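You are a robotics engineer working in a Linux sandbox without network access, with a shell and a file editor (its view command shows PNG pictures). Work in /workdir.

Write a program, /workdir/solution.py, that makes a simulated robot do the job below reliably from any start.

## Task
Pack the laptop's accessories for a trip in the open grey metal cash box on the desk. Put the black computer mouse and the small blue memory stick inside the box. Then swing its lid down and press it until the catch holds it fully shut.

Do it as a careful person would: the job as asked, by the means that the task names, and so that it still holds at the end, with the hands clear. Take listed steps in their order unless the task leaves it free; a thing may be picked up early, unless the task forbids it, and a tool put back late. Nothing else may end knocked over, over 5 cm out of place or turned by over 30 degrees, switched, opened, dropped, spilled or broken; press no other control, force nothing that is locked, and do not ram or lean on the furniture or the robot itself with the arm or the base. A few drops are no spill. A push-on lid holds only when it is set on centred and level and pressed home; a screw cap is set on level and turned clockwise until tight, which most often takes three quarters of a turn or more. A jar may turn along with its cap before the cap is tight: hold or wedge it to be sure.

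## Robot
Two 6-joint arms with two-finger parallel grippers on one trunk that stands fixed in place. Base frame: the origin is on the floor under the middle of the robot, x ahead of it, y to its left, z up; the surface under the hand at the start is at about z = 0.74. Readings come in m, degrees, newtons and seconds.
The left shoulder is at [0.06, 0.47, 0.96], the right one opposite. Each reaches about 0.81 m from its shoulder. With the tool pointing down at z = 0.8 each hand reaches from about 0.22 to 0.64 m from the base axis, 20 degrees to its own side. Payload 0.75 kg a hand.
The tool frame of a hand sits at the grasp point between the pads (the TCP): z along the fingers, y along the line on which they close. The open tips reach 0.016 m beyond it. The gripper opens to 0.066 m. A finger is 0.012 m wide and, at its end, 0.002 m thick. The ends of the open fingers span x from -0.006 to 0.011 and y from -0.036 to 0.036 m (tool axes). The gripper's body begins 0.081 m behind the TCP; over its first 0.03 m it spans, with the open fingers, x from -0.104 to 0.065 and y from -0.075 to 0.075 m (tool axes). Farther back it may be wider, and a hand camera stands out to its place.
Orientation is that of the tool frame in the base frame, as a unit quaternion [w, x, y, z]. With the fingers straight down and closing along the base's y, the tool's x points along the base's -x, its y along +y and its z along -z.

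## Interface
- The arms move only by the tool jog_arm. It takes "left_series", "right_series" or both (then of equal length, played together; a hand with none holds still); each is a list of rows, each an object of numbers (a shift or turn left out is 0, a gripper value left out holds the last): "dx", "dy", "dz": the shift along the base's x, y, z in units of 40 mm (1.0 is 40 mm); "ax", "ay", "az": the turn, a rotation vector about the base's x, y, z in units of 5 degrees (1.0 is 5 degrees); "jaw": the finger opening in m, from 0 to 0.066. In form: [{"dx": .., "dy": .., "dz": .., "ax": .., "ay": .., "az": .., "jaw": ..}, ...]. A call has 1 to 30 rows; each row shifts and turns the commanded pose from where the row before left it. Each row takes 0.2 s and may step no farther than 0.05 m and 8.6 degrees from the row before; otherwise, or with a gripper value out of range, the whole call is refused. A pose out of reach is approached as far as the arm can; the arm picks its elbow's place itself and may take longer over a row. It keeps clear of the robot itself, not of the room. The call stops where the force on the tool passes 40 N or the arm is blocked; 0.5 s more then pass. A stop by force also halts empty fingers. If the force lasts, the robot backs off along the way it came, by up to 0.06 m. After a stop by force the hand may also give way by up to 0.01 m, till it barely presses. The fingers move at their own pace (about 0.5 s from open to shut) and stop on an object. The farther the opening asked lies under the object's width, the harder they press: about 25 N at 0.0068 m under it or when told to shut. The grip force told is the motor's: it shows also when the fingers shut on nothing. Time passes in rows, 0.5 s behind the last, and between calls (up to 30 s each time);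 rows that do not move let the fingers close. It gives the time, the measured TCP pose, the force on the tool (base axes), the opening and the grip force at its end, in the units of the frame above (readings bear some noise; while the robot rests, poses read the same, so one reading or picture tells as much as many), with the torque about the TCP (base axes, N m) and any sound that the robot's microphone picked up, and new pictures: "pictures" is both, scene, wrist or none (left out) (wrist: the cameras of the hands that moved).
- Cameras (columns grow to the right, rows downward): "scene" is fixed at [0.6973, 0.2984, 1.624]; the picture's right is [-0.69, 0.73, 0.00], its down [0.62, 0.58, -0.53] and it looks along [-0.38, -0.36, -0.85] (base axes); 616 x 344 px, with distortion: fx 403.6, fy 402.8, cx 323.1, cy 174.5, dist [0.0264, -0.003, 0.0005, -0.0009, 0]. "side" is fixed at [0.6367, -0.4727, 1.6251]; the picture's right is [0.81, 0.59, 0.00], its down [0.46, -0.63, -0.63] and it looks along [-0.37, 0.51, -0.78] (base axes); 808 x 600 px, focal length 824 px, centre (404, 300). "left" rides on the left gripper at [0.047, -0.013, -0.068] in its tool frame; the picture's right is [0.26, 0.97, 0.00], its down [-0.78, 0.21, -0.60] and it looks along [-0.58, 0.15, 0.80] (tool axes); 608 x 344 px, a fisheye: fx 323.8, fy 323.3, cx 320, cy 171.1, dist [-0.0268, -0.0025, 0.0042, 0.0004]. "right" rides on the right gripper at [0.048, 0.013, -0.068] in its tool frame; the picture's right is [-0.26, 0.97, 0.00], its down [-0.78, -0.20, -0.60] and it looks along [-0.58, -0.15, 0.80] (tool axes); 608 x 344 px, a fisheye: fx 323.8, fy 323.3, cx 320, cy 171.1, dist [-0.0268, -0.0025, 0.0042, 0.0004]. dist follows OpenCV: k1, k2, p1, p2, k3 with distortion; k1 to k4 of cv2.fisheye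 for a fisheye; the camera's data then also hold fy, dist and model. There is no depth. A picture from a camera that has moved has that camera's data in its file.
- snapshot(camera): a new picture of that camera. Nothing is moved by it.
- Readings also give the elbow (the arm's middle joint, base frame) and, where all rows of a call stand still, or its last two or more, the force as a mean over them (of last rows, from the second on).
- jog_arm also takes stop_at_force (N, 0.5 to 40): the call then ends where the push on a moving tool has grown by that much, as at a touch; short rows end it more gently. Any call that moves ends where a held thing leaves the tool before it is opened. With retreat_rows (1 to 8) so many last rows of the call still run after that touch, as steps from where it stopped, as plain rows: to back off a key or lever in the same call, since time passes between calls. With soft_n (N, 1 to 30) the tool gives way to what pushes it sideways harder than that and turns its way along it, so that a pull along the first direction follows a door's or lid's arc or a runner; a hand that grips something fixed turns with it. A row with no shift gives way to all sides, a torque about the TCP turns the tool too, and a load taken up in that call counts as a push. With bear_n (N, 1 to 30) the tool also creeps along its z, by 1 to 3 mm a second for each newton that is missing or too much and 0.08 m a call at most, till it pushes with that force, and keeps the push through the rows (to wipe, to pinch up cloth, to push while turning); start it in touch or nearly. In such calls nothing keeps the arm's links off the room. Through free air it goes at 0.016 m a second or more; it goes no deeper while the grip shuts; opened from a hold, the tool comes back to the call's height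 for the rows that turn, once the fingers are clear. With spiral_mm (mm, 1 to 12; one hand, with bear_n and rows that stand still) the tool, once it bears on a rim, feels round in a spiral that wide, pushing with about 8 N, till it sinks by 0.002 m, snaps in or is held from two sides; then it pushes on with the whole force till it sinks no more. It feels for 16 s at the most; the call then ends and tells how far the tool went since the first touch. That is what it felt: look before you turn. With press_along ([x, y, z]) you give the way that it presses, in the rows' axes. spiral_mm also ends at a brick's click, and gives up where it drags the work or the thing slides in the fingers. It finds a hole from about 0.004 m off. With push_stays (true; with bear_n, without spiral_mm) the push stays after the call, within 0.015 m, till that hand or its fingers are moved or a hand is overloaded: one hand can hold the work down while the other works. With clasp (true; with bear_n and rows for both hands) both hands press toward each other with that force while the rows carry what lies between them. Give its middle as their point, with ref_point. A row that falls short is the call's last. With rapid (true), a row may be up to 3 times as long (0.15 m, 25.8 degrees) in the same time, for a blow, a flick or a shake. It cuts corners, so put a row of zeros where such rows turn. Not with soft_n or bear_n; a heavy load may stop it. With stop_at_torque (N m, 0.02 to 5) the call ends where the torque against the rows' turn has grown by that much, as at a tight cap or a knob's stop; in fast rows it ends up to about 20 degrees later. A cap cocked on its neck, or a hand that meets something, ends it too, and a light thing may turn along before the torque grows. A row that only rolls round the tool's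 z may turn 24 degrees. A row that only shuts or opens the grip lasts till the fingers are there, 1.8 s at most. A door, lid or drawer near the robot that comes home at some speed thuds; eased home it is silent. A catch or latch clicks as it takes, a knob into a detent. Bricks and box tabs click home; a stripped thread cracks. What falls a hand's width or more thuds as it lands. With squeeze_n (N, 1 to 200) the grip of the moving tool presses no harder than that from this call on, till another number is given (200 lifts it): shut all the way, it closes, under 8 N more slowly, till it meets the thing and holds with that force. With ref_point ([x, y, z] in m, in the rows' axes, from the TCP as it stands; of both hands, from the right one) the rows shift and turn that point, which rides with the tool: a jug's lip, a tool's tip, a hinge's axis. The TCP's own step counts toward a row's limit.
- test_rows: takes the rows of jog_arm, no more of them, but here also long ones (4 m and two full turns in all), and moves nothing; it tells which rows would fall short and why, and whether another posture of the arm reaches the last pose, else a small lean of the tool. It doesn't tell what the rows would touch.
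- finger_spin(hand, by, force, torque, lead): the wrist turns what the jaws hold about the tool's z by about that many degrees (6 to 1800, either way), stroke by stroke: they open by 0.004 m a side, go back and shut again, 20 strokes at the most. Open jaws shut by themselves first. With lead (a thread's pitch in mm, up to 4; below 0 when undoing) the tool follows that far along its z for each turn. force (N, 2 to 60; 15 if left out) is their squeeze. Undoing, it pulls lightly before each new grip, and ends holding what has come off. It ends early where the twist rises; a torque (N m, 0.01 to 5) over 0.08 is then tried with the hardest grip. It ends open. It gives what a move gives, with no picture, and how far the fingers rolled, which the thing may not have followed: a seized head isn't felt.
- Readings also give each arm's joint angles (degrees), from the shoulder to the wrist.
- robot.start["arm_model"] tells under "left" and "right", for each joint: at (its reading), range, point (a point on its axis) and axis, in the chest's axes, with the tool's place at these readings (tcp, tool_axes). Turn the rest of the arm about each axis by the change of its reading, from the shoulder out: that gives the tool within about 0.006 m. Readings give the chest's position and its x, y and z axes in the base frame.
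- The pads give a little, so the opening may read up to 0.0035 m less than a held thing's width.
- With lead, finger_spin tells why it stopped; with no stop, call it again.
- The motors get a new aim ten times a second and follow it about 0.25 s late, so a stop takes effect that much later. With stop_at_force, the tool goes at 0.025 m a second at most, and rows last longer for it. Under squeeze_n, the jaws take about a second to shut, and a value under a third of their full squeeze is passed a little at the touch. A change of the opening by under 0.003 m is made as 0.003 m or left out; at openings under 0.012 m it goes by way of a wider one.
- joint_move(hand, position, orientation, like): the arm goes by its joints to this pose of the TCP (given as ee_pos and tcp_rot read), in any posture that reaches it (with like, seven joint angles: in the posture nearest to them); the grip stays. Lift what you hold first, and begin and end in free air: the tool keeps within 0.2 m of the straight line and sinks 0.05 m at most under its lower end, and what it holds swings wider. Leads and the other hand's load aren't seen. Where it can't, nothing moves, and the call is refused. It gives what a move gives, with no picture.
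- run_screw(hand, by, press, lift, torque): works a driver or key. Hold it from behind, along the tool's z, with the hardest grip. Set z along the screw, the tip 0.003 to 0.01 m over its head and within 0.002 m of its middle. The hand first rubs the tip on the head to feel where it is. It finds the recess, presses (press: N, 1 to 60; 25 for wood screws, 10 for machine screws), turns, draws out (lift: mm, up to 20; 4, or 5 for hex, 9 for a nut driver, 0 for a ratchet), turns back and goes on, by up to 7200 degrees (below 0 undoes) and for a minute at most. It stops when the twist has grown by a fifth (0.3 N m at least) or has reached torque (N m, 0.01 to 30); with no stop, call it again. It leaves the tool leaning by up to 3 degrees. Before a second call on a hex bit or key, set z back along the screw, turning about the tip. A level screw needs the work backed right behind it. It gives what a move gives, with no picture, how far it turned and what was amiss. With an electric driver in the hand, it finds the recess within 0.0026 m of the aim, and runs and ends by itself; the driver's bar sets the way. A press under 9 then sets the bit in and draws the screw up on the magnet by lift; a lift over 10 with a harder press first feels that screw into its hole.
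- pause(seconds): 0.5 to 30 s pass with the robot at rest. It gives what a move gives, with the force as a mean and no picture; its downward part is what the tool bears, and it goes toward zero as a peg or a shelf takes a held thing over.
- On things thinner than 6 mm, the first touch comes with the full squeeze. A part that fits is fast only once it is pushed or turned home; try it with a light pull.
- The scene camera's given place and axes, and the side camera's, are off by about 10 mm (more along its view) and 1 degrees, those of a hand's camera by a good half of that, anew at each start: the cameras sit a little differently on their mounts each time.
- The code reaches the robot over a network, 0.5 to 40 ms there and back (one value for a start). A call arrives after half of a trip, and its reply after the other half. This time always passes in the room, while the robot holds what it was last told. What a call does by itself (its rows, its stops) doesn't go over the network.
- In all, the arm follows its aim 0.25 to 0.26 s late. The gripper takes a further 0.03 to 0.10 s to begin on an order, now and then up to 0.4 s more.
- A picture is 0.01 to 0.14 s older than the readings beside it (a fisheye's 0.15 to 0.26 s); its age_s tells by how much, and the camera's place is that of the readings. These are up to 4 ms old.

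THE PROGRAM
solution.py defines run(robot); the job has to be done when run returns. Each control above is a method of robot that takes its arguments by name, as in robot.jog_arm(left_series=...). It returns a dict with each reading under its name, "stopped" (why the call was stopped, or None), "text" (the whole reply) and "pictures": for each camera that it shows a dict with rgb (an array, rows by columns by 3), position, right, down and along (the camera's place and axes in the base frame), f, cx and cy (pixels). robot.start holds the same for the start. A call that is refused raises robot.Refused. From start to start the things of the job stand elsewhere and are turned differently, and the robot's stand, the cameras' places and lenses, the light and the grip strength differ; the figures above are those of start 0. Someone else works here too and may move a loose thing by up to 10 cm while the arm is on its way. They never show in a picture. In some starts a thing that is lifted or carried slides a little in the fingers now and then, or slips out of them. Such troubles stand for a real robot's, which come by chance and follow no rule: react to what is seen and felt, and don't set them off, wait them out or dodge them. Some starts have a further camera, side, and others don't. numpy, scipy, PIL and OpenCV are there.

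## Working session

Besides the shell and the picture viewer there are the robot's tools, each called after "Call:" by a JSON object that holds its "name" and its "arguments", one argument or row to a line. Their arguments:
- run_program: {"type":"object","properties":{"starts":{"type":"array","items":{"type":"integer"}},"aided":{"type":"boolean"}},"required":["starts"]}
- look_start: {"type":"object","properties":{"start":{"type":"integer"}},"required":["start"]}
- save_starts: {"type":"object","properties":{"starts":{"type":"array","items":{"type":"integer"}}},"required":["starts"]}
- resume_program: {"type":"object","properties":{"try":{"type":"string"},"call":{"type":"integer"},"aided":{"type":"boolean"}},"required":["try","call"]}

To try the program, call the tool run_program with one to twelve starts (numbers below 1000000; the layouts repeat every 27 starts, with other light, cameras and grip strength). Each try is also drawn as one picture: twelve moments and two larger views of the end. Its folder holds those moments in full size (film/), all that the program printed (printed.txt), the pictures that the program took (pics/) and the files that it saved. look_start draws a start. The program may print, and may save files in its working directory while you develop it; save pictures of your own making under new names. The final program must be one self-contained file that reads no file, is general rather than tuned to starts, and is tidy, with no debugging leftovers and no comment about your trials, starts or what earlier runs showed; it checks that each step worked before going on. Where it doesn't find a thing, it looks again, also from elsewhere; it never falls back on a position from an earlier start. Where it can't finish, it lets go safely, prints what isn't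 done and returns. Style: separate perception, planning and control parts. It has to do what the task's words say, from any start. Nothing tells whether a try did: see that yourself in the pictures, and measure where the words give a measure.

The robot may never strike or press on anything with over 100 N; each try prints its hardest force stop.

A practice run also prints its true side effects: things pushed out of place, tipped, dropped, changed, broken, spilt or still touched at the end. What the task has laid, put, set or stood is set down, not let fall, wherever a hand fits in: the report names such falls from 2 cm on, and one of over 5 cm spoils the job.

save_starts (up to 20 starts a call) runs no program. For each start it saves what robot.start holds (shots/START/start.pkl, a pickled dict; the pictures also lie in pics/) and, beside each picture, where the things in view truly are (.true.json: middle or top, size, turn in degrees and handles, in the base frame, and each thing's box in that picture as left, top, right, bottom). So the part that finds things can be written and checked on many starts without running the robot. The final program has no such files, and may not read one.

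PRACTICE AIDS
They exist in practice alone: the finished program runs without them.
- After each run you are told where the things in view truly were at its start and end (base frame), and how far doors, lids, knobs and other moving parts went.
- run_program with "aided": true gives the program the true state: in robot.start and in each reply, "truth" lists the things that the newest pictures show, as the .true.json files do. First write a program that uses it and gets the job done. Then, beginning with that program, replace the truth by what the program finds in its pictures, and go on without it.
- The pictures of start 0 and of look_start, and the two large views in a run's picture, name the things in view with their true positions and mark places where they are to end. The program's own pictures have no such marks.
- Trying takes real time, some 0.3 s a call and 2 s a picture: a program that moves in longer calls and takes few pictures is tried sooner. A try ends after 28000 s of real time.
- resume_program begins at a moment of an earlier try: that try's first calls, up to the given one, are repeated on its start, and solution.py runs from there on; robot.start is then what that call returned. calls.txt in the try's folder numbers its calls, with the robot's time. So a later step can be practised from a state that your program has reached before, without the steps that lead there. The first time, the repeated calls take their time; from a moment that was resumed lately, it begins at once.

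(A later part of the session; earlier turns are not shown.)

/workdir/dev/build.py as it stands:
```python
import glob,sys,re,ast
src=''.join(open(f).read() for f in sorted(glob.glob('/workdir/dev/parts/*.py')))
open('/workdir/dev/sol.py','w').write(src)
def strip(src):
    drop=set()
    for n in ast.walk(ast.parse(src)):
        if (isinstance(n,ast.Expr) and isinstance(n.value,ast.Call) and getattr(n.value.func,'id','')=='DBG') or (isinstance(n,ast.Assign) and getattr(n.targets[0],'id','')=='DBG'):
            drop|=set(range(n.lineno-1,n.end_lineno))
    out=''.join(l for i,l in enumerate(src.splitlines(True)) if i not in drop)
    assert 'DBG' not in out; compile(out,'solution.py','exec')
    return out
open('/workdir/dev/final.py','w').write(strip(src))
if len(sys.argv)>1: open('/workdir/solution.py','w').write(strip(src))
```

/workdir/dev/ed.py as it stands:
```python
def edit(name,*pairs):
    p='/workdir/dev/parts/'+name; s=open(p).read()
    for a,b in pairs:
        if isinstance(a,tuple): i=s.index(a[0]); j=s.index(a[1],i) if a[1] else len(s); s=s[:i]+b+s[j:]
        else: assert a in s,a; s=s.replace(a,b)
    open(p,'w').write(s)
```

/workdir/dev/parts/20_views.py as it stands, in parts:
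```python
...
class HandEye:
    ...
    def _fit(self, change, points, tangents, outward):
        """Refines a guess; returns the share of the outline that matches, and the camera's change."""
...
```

```bash
cd /workdir && sed -n 450,880p solution.py
```

```text
    values = cv2.remap(image, padded, None, cv2.INTER_LINEAR if smooth else cv2.INTER_NEAREST)
    return values.reshape((-1,) + image.shape[2:])[:len(flat)].reshape(pixels.shape[:-1] + image.shape[2:])


def normals_in_picture(camera, points, tangents):
    """Pixels of points on edges, and the edges' unit normals there."""
    pixels = camera.project(points)
    along = unit(camera.project(points + 0.001 * tangents) - pixels)
    return pixels, np.stack([-along[..., 1], along[..., 0]], -1)


def robust_fit(residuals, start, prior, spread, steps=3):
    """Gauss-Newton fit that discounts residuals beyond 1; returns parameters and covariance."""
    x = np.array(start, float)
    information = np.diag(1 / spread ** 2) if np.ndim(spread) == 1 else np.linalg.inv(spread)
    for _ in range(steps):
        r = residuals(x)
        jacobian = np.stack([(residuals(x + step) - r) / 1e-5 for step in np.eye(len(x)) * 1e-5], -1)
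        weighted = jacobian.T / (1 + r * r)
        normal = weighted @ jacobian + information
        x -= np.linalg.solve(normal, weighted @ r + information @ (x - prior))
    return x, np.linalg.inv(normal)


def dark_rim(grey, pixels, outward, reach):
    """Near each pixel, the sharpest step from dark to bright along its outward normal.

    Returns the steps' pixels and whether each is a clear one.
    """
    offsets = np.arange(-reach - 2, reach + 2.1, 0.5)
    line = pixels[:, None] + offsets[:, None] * outward[:, None]
    values = sample(grey, line)
    inside, outside = values[:, :-8], values[:, 8:]
    rise = values[:, 6:-2] - values[:, 2:-6]
    contrast = (outside - inside) / (outside + inside + 15)
    best = np.argmax(rise * np.clip(contrast, 0, 0.4) * np.exp(-0.5 * (offsets[4:-4] / reach) ** 2), 1)
    rows = np.arange(len(pixels))
    return line[rows, best + 4], (contrast[rows, best] > 0.2) & (inside[rows, best] > 0)


def finger_edges(opening, back):
    """Outline of both fingers as a hand camera sees it: points, tangents and outward directions."""
    points, tangents, outward = [], [], []
    across = np.linspace(0.0013, 0.0072, 8)
    for side in (-1, 1):
        mirror = np.array([1, side, 1])
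        for start, way, lengths, out in (
                ([-0.0022, 0, TIP[2]], [-0.354, 0.098, -1], back[::-1], [-1, 0, 0]),
                ([-0.0022, 0, TIP[2]], [1, 0, 0], across, [0, -1, 0]),
                ([0.0076, 0.0021, TIP[2]], [0.204, 0.426, -1], back, [1, 1, 0])):
            points.append((np.add(start, [0, opening / 2, 0]) + np.outer(lengths, way)) * mirror)
            tangents.append(np.tile(way * mirror, (len(lengths), 1)))
            outward.append(np.tile(out * mirror, (len(lengths), 1)))
    return np.concatenate(points), unit(np.concatenate(tangents)), np.concatenate(outward)


class HandEye:
    """Where a hand's camera sits on the tool, measured on the outline of the open fingers."""
    SPREAD = np.array([0.008] * 3 + [0.005] * 3)

    def __init__(self, data, pose):
        given = Camera(data)
        position = (given.position - pose.p) @ pose.R
        self.nominal = given.at(position, pose.R.T @ given.axes, position)
        self.change = np.zeros(6)
        self.support = 0.0
        self.brightest = np.zeros(data["rgb"].shape[:2], np.float32)

    @property
    def mount(self):
        return self.nominal.nudged(self.change)

    def camera(self, pose):
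        return self.mount.at(pose.p + pose.R @ self.mount.position, pose.R @ self.mount.axes, pose.p)

    def learn(self, rgb):
        """Adds a picture with empty, fully open fingers; only they are dark in all of these."""
        self.brightest = np.maximum(self.brightest, cv2.GaussianBlur(rgb.mean(2, dtype=np.float32), (0, 0), 0.7))
        points, tangents, outward = finger_edges(FULL_OPEN, np.linspace(0.002, 0.04, 14))
        trials = [self._fit(change, points, tangents, outward)
                  for change in [self.change] + self._guesses(points, tangents, outward)]
        self.support, self.change = max(trials, key=lambda trial: trial[0])

    def _outline(self, camera, points, tangents, outward):
        pixels, normals = normals_in_picture(camera, points, tangents)
        facing = np.sum((camera.project(points + 0.001 * outward) - pixels) * normals, -1, keepdims=True)
        return pixels, normals * np.sign(facing)

    def _guesses(self, points, tangents, outward):
        """Shifts of the camera that put the outline between dark and bright; none once it fits well."""
        if self.support > 0.9:
            return []
        shifts = grid(*[np.arange(-0.014, 0.0141, 0.00175)] * 3)
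        pixels, normals = self._outline(self.nominal, points - shifts[:, None], tangents, outward)
        bright, dark = (sample(self.brightest, pixels + side * normals) for side in (5, -5))
        score = np.clip((bright - dark) / (bright + dark + 15), -0.2, 0.5).mean(1)
        return [np.r_[0, 0, 0, shifts[i]] for i in np.argsort(-score)[:3]]

    def _fit(self, change, points, tangents, outward):
        """Refines a guess; returns the share of the outline that matches, and the camera's change."""
        for reach in (9, 6, 4, 3):
            pixels, normals = self._outline(self.nominal.nudged(change), points, tangents, outward)
            found, clear = dark_rim(self.brightest, pixels, normals, reach)

            def misses(x):
                return np.sum((self.nominal.nudged(x).project(points) - found) * normals, -1)[clear]
            change, _ = robust_fit(lambda x: misses(x) * 4 / reach, change, np.zeros(6), self.SPREAD)
        return np.sum(np.abs(misses(change)) < 1) / len(points), change

    def finger_mask(self, opening):
        """The part of the picture that the fingers hide, with a margin."""
        mask = np.zeros(self.brightest.shape, np.uint8)
        outline = self.mount.project(finger_edges(opening, np.linspace(0.001, 0.085, 24))[0])
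        for finger in np.split(outline, 2):
            cv2.fillPoly(mask, [np.round(finger).astype(np.int32)], 1)
        margin = 9 if self.support > 0.5 else 31
        return cv2.dilate(mask, cv2.getStructuringElement(cv2.MORPH_ELLIPSE, (margin, margin)))


class View:
    """A picture with its camera, how far off that camera may be, and what is derived from it."""
    DIRECTIONS = 8

    def __init__(self, source, rgb, camera, spread, hidden):
        self.source, self.camera = source, camera
        self.spread = np.repeat(spread, 3)
        self.seen = 1 - hidden
        self.rgb = cv2.GaussianBlur(rgb.astype(np.float32), (0, 0), 0.8)
        self.grey = self.rgb.mean(2) + 0.01
        tone = np.sqrt(self.rgb + 4)
        self.slopes = [cv2.Sobel(tone, -1, 1, 0) / 8, cv2.Sobel(tone, -1, 0, 1) / 8]
        self._edge_maps = {}

    def sees(self, pixels):
        return sample(self.seen, pixels, smooth=False) > 0

    def pixels_per_metre(self, point):
        return self.camera.focal[0] / np.linalg.norm(point - self.camera.position)

    def doubt(self, point):
        """About how far off this view may place a point."""
        return self.spread[3] + self.spread[0] * np.linalg.norm(point - self.camera.pivot)

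    @staticmethod
    def _edge_strength(slope_x, slope_y, normals):
        across = np.linalg.norm(slope_x * normals[..., :1] + slope_y * normals[..., 1:], axis=-1)
        along = np.linalg.norm(slope_y * normals[..., :1] - slope_x * normals[..., 1:], axis=-1)
        return np.maximum(across - 1.5 * along, 0)

    def edge_near(self, pixels, normals, reach):
        """How well an edge with these normals runs within reach of the pixels (about 0 to 1)."""
        size = 2 * int(reach) + 1
        if size not in self._edge_maps:
            maps = []
            for angle in np.arange(self.DIRECTIONS) * np.pi / self.DIRECTIONS:
                strength = self._edge_strength(*self.slopes, np.float32([np.cos(angle), np.sin(angle)]))
                strength = cv2.blur(strength / (strength + 0.4), (3, 3)) * self.seen
                maps.append(cv2.blur(cv2.dilate(strength, np.ones((size, size))), (size, size)))
            maps = np.array(maps)
            self._edge_maps[size] = (maps - 0.7 * maps.mean(0)) * self.seen
        direction = np.round(np.arctan2(normals[..., 1], normals[..., 0]) * self.DIRECTIONS / np.pi)
        column, row = np.moveaxis(np.clip(pixels + 0.5, 0, self.camera.size - 1).astype(int), -1, 0)
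        return self._edge_maps[size][direction.astype(int) % self.DIRECTIONS, row, column] * self.camera.shows(pixels)

    def edge_along(self, pixels, normals, reach):
        """The most fitting edge on each normal: its pixel and a weight (0 where there is none)."""
        offsets = np.arange(-reach, reach + 0.1, 0.5)
        line = pixels[:, None] + offsets[:, None] * normals[:, None]
        strength = self._edge_strength(*(sample(slope, line) for slope in self.slopes), normals[:, None])
        strength *= self.sees(line) & (strength > 0.1)
        peak = np.zeros(strength.shape, bool)
        peak[:, 1:-1] = (strength[:, 1:-1] >= strength[:, :-2]) & (strength[:, 1:-1] > strength[:, 2:])
        weight = peak * strength / (strength + 0.4)
        rows, best = np.arange(len(pixels)), np.argmax(weight * np.exp(-(offsets / reach) ** 2), 1)
        return line[rows, best], weight[rows, best]


def mask_spheres(mask, camera, centres, radii):
    """Marks where the camera sees these spheres."""
    for centre, radius in zip(centres, radii):
        depth = (centre - camera.position) @ camera.axes[:, 2]
        if depth > radius:
            pixel = np.round(camera.project(centre)).astype(int).tolist()
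            cv2.circle(mask, pixel, int(camera.focal[0] * radius / depth), 1, -1)


def mask_blocks(mask, camera, blocks):
    """Marks where the camera sees these blocks."""
    for centre, axes, half, rounding in zip(*blocks):
        points = centre + (grid(*[np.linspace(-1, 1, 4)] * 3) * (half + rounding)) @ axes.T
        pixels = camera.project(points[unit(points - camera.position) @ camera.axes[:, 2] > 0.3])
        if len(pixels):
            cv2.fillConvexPoly(mask, cv2.convexHull(np.round(pixels).astype(np.int32)), 1)


# =============================================================================
# Perception: things with sharp edges
# =============================================================================

Fit = namedtuple("Fit", "spot changes supports")


def match_edges(shape, view, camera, spot, reach):
    """Pairs the visible edge points with the picture's edges."""
    points, tangents = shape.visible_edges(spot, camera.position)
    pixels, normals = normals_in_picture(camera, placed(points, spot), tangents @ turn_about(2, spot[2]).T)
    shown = view.sees(pixels) & camera.shows(pixels, 3)
    found, weights = view.edge_along(pixels[shown], normals[shown], reach)
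    return points[shown], found, normals[shown], weights


def fit_shape(shape, views, spot, spot_spread, changes, reaches, prior=None):
    """Fits the thing's spot and the views' camera errors together.

    A view's support is the share of its edge points that match, less where few are in view.
    """
    x = np.concatenate([spot, *changes])
    prior = np.r_[spot if prior is None else prior, np.zeros(6 * len(views))]
    spread = np.concatenate([spot_spread] + [view.spread for view in views])

    def cameras(x):
        return [view.camera.nudged(change) for view, change in zip(views, x[3:].reshape(-1, 6))]

    def misses(x):
        return [np.sum((camera.project(placed(points, x[:3])) - found) * normals, -1)
                for camera, (points, found, normals, _) in zip(cameras(x), matches)]

    for reach in reaches:
        matches = [match_edges(shape, view, camera, x[:3], reach) for view, camera in zip(views, cameras(x))]
        weights = np.concatenate([match[3] for match in matches])
        x, _ = robust_fit(lambda x: np.concatenate(misses(x)) * weights * 3.5 / reach, x, prior, spread, 2)
    supports = [np.sum(np.minimum(2 * match[3], 1) * (np.abs(miss) < 1.2)) / (len(miss) + len(shape.points) / 10)
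                for match, miss in zip(matches, misses(x))]
    return Fit(x[:3], list(x[3:].reshape(-1, 6)), np.array(supports))


def edge_scores(view, camera, points, tangents, spots, reach):
    """How many of the edge points have a fitting edge near them, for each of many spots."""
    pixels = camera.project(placed(points, spots))
    along = camera.project(placed(points + 0.001 * tangents, spots)) - pixels
    return view.edge_near(pixels, np.stack([-along[..., 1], along[..., 0]], -1), reach).sum(-1)


def register(shape, view, spot, spot_spread, trials=2500, kept=5):
    """Fits one view to a thing whose spot is roughly known, from many starting guesses."""
    rng = np.random.default_rng(0)
    points, tangents = (part[::2] for part in shape.visible_edges(spot, view.camera.position))
    spots = spot + rng.normal(size=(trials, 3)) * spot_spread
    changes = rng.normal(size=(trials, 6)) * view.spread
    reach = 5 if view.camera.fisheye else 2
    score = edge_scores(view, view.camera.nudged(changes), points, tangents, spots, reach)
    fits = [fit_shape(shape, [view], spots[i], spot_spread, [changes[i]],
                      (2.5 * reach, 2 * reach, 1.5 * reach, max(reach, 3), 3, 2.5), prior=spot)
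            for i in np.argsort(-score)[:kept]]
    return max(fits, key=lambda fit: fit.supports[0])


def likely_spots(shape, views, zone, count, taken=None):
    """The spots in the zone (x and y ranges) at which the views show most of the shape's edges."""
    xs, ys = (np.arange(low, high + shape.step / 2, shape.step) for low, high in zone)
    middle = np.r_[np.mean(zone, 1), DESK_Z]
    every = len(shape.points) // 70 + 1
    total = np.zeros((len(shape.yaws), len(xs), len(ys)))
    for view in views:
        reach = max(0.45 * shape.step * view.pixels_per_metre(middle), 1)
        for layer, yaw in zip(total, shape.yaws):
            points, tangents = shape.visible_edges(np.r_[middle[:2], yaw], view.camera.position)
            scores = edge_scores(view, view.camera, points[::every], tangents[::every], grid(xs, ys, [yaw]), reach)
            scores = scores.reshape(layer.shape)
            leeway = ndimage.maximum_filter(scores, 2 * round(view.doubt(middle) / shape.step) + 1)
            layer += np.maximum(0.3 * scores + 0.7 * leeway, 0) ** 2
    if taken is not None:
        total *= taken.distance(grid(xs, ys, [DESK_Z + 0.01])).reshape(total.shape[1:]) > 0.025
    peaks = np.argwhere(total == ndimage.maximum_filter(total, (3, 5, 5), mode=("wrap", "nearest", "nearest")))
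    peaks = peaks[np.argsort(-total[tuple(peaks.T)])[:count]]
    return [np.array([xs[i], ys[j], shape.yaws[k]]) for k, i, j in peaks]


def mean_spot(spots, weights, period=2 * np.pi):
    spots = np.array(spots)
    yaw = spots[np.argmax(weights), 2]
    spots[:, 2] = yaw + wrap(spots[:, 2] - yaw, period)
    return np.average(spots, axis=0, weights=weights)


def find_box(shape, views, zone):
    """The spot of the box in views whose cameras may be far off, or None."""
    def trial(spot):
        fits = [register(shape, view, spot, np.array([0.012, 0.012, 4 * DEG]), kept=3) for view in views]
        merits = np.array([max(fit.supports[0] - 0.25, 1e-3) ** 2 for fit in fits])
        return merits.sum(), mean_spot([fit.spot for fit in fits], merits)

    trials = [trial(spot) for spot in likely_spots(shape, views, zone, 4)]
    trials.append(trial(max(trials, key=lambda pair: pair[0])[1] + [0, 0, np.pi]))
    merit, spot = max(trials, key=lambda pair: pair[0])
    return spot if merit > 0.06 else None


def fit_box(shape, views, spot):
    """The views that show the box well, and their common fit; None if there are none."""
    fits = [register(shape, view, spot, np.full(3, 1e-3)) for view in views]
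    good = [i for i, fit in enumerate(fits) if fit.supports[0] > 0.3]
    if not good:
        return None
    views = [views[i] for i in good]
    return views, fit_shape(shape, views, spot, np.array([0.03, 0.03, 0.2]), [fits[i].changes[0] for i in good],
                            (4, 3, 2.5))


def find_bystander(shape, views, zone, taken):
    """The spot of a laptop, mug or the like in views whose cameras are well known, or None."""
    best, most = None, 0.3
    for spot in likely_spots(shape, views, zone, 8, taken):
        fit = fit_shape(shape, views, spot, np.array([0.02, 0.02, 0.2]), [np.zeros(6)] * len(views), (14, 9, 5, 3))
        merit = np.sum(np.maximum(fit.supports - 0.25, 0) ** 2)
        if merit > most:
            best, most = fit.spot, merit
        if most > 0.7:
            break
    return best


# =============================================================================
# Perception: the mouse and the stick
# =============================================================================

Sighting = namedtuple("Sighting", "state support doubt eye rise is_upright")


def lying(points, state):
    """A thing's points in the base frame; its state is x, y, yaw and the height of its underside over the desk."""
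    return placed(points, state[:3]) + state[3] * UP


def outline(surface, camera, state, count=48):
    """Points on the outline of a convex surface, and its outward normals in the picture."""
    pixels = camera.project(lying(surface, state))
    corners = cv2.convexHull(pixels.astype(np.float32), returnPoints=False)[:, 0]
    corners = np.r_[corners, corners[0]]
    sides = np.diff(pixels[corners], axis=0)
    length = np.r_[0, np.cumsum(np.linalg.norm(sides, axis=1))]
    at = np.interp((np.arange(count) + 0.5) / count * length[-1], length, np.arange(len(corners)))
    side, share = at.astype(int), at[:, None] % 1
    points = (1 - share) * surface[corners[side]] + share * surface[corners[side + 1]]
    return points, unit(sides[side, ::-1] * [1, -1])


def fit_outline(thing, surface, view, blocks, state, doubt, least_shown):
    """Fits the outline of the thing in one posture, starting within about doubt of its place.

    Its distance is left free in the fit, and then follows from the level on which it lies.
    """
    camera, shade = view.camera, thing.shade(view.rgb).astype(np.float32)
    scale = view.pixels_per_metre(np.r_[state[:2], DESK_Z])
    blur = max(0.035 * thing.half[1] * scale, 1)  # in pixels; a glossy rim mirrors the desk
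    x, spread = np.array(state, float), np.array([0.02, 0.02, 0.5, 0.008])
    for reach in np.maximum(doubt * scale * np.array([1.3, 1, 0.7, 0.4, 0.2, 0.1]), 2.5 * blur):
        points, normals = outline(surface, camera, x)
        pixels = camera.project(lying(points, x))
        hidden = blocks.hide(lying(points, np.r_[x[:3], BOX_FLOOR]), camera.position)
        shown = view.sees(pixels) & camera.shows(pixels, 4) & ~hidden
        found, clear = dark_rim(shade, pixels, blur * normals, reach / blur)

        def misses(x):
            return np.sum((camera.project(lying(points, x)) - found) * normals, -1)[shown & clear]
        x, _ = robust_fit(lambda x: misses(x) * 3 / reach, x, state, spread)
    matching = np.sum(np.abs(misses(x)) < 0.7 * blur + 0.0004 * scale)
    middle = camera.project(upright(x[0], x[1], DESK_Z + x[3] + thing.half[2]))
    middle = camera.on_level(middle, DESK_Z + state[3] + thing.half[2])
    return Sighting(np.r_[middle[:2], x[2], state[3]], matching / max(shown.sum(), least_shown * len(points)),
                    view.doubt(middle), camera.position, x[3] - state[3], surface is thing.surface)


def fit_thing(thing, view, blocks, state, doubt, may_be_tipped, least_shown=0.75):
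    """Fits the thing standing upright or, where that fits badly and it may have tipped, rolled over."""
    def merit(one):
        return one.support - (one.rise / 0.045) ** 2 + 0.12 * one.is_upright

    sightings = [fit_outline(thing, thing.surface, view, blocks, state, doubt, least_shown)]
    if may_be_tipped and merit(sightings[0]) < 0.92:
        sightings += [fit_outline(thing, surface, view, blocks, state, doubt, least_shown) for surface in thing.rolled]
    return max(sightings, key=merit)


def dark_patches(thing, view, blocks, zone, count):
    """Spots in the zone where the picture, laid flat on the desk, has a dark patch of the thing's form."""
    cell = thing.half[1] / 5
    xs, ys = (np.arange(low, high, cell) for low, high in zone)
    pixels = view.camera.project(grid(xs, ys, [DESK_Z + thing.half[2]])).reshape(len(xs), len(ys), 2)
    shade = sample(thing.shade(view.rgb).astype(np.float32), pixels)
    around = cv2.morphologyEx(shade, cv2.MORPH_CLOSE, np.ones((21, 21)))
    darkness = np.clip(2.5 * (around - shade) / (around + 15) - 0.3, 0, 1) * view.sees(pixels)
    radius = int(thing.half[0] / cell) + 5
    offsets = grid(*[np.arange(-radius, radius + 1) * cell] * 2, [0])
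    yaws, scores = np.arange(0, 180, 15) * DEG, []
    for yaw in yaws:
        own = (offsets @ turn_about(2, yaw))[:, :2]
        inner, rim, outer = (np.linalg.norm(own / (thing.half[:2] + grown * cell), axis=1) < 1 for grown in (0, 2, 4.5))
        kernel = inner / inner.sum() - (outer & ~rim) / (outer & ~rim).sum()
        scores.append(cv2.filter2D(darkness.astype(np.float32), -1, kernel.reshape(2 * radius + 1, -1)))
    best = np.max(scores, 0)
    peaks = np.argwhere((best > 0.3) & (best == cv2.dilate(best, np.ones((15, 15)))))
    spots = [np.array([xs[i], ys[j], yaws[np.argmax([score[i, j] for score in scores])]])
             for i, j in peaks[np.argsort(-best[tuple(peaks.T)])]]
    return [spot for spot in spots
            if not blocks.hide(np.r_[spot[:2], DESK_Z + 2 * thing.half[2]], view.camera.position)][:count]


def sight_thing(thing, views, blocks, zone, may_be_tipped):
    """All places in the zone at which one of the views seems to show the thing."""
    sightings = [fit_thing(thing, view, blocks, np.r_[spot, 0], thing.half[1] / 2, may_be_tipped)
                 for view in views for spot in dark_patches(thing, view, blocks, zone, 3)]
    return [sighting for sighting in sightings if sighting.support > (0.55 if sighting.is_upright else 0.7)]


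def agreed_state(sightings, witnesses):
    """The state on which the sightings agree best, if they do so from that many viewpoints; else None."""
    best, most = None, 0.2
    for one in sightings:
        group = [other for other in sightings
                 if np.linalg.norm(other.state[:2] - one.state[:2]) < 0.01 + 1.5 * (one.doubt + other.doubt)]
        merit = sum(other.support - 0.5 for other in group)
        apart = [all(np.linalg.norm(other.eye - earlier.eye) > 0.06 for earlier in group[:i])
                 for i, other in enumerate(group)]
        if merit > most and sum(apart) >= witnesses:
            best, most = group, merit
    if best is None:
        return None
    return mean_spot([one.state for one in best], [one.support ** 4 / one.doubt ** 2 for one in best], np.pi)
```

```bash
cd /workdir/dev && cat > /tmp/e7.py <<'EOF'
from ed import edit
edit('20_views.py',
("""        trials = [self._fit(change, points, tangents, outward)
                  for change in""","""        fits = [self._fit(change, points, tangents, outward)
                for change in"""),
("max(trials, key=lambda trial: trial[0])","max(fits, key=lambda fit: fit[0])"))
edit('22_shapes.py',
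("trials=2500","guesses=2500"),("size=(trials, 3)","size=(guesses, 3)"),("size=(trials, 6)","size=(guesses, 6)"),
("def trial(spot)","def refined(spot)"),("trials = [trial(spot)","candidates = [refined(spot)"),
("trials.append(trial(max(trials,","candidates.append(refined(max(candidates,"),("merit, spot = max(trials,","merit, spot = max(candidates,"))
EOF
PYTHONPATH=. python /tmp/e7.py; cd /workdir; python dev/build.py; python dev/build.py final; grep -n "trial\|DBG" solution.py; awk 'length>120' solution.py | wc -l; python -c "import solution; print(solution.run)"; md5sum solution.py; cp solution.py dev/final_v2.py
```

```text
0
<function run at 0x7f00e863ade0>
63346a1ec186f89aaa3c4cd2d4482b72  solution.py
```

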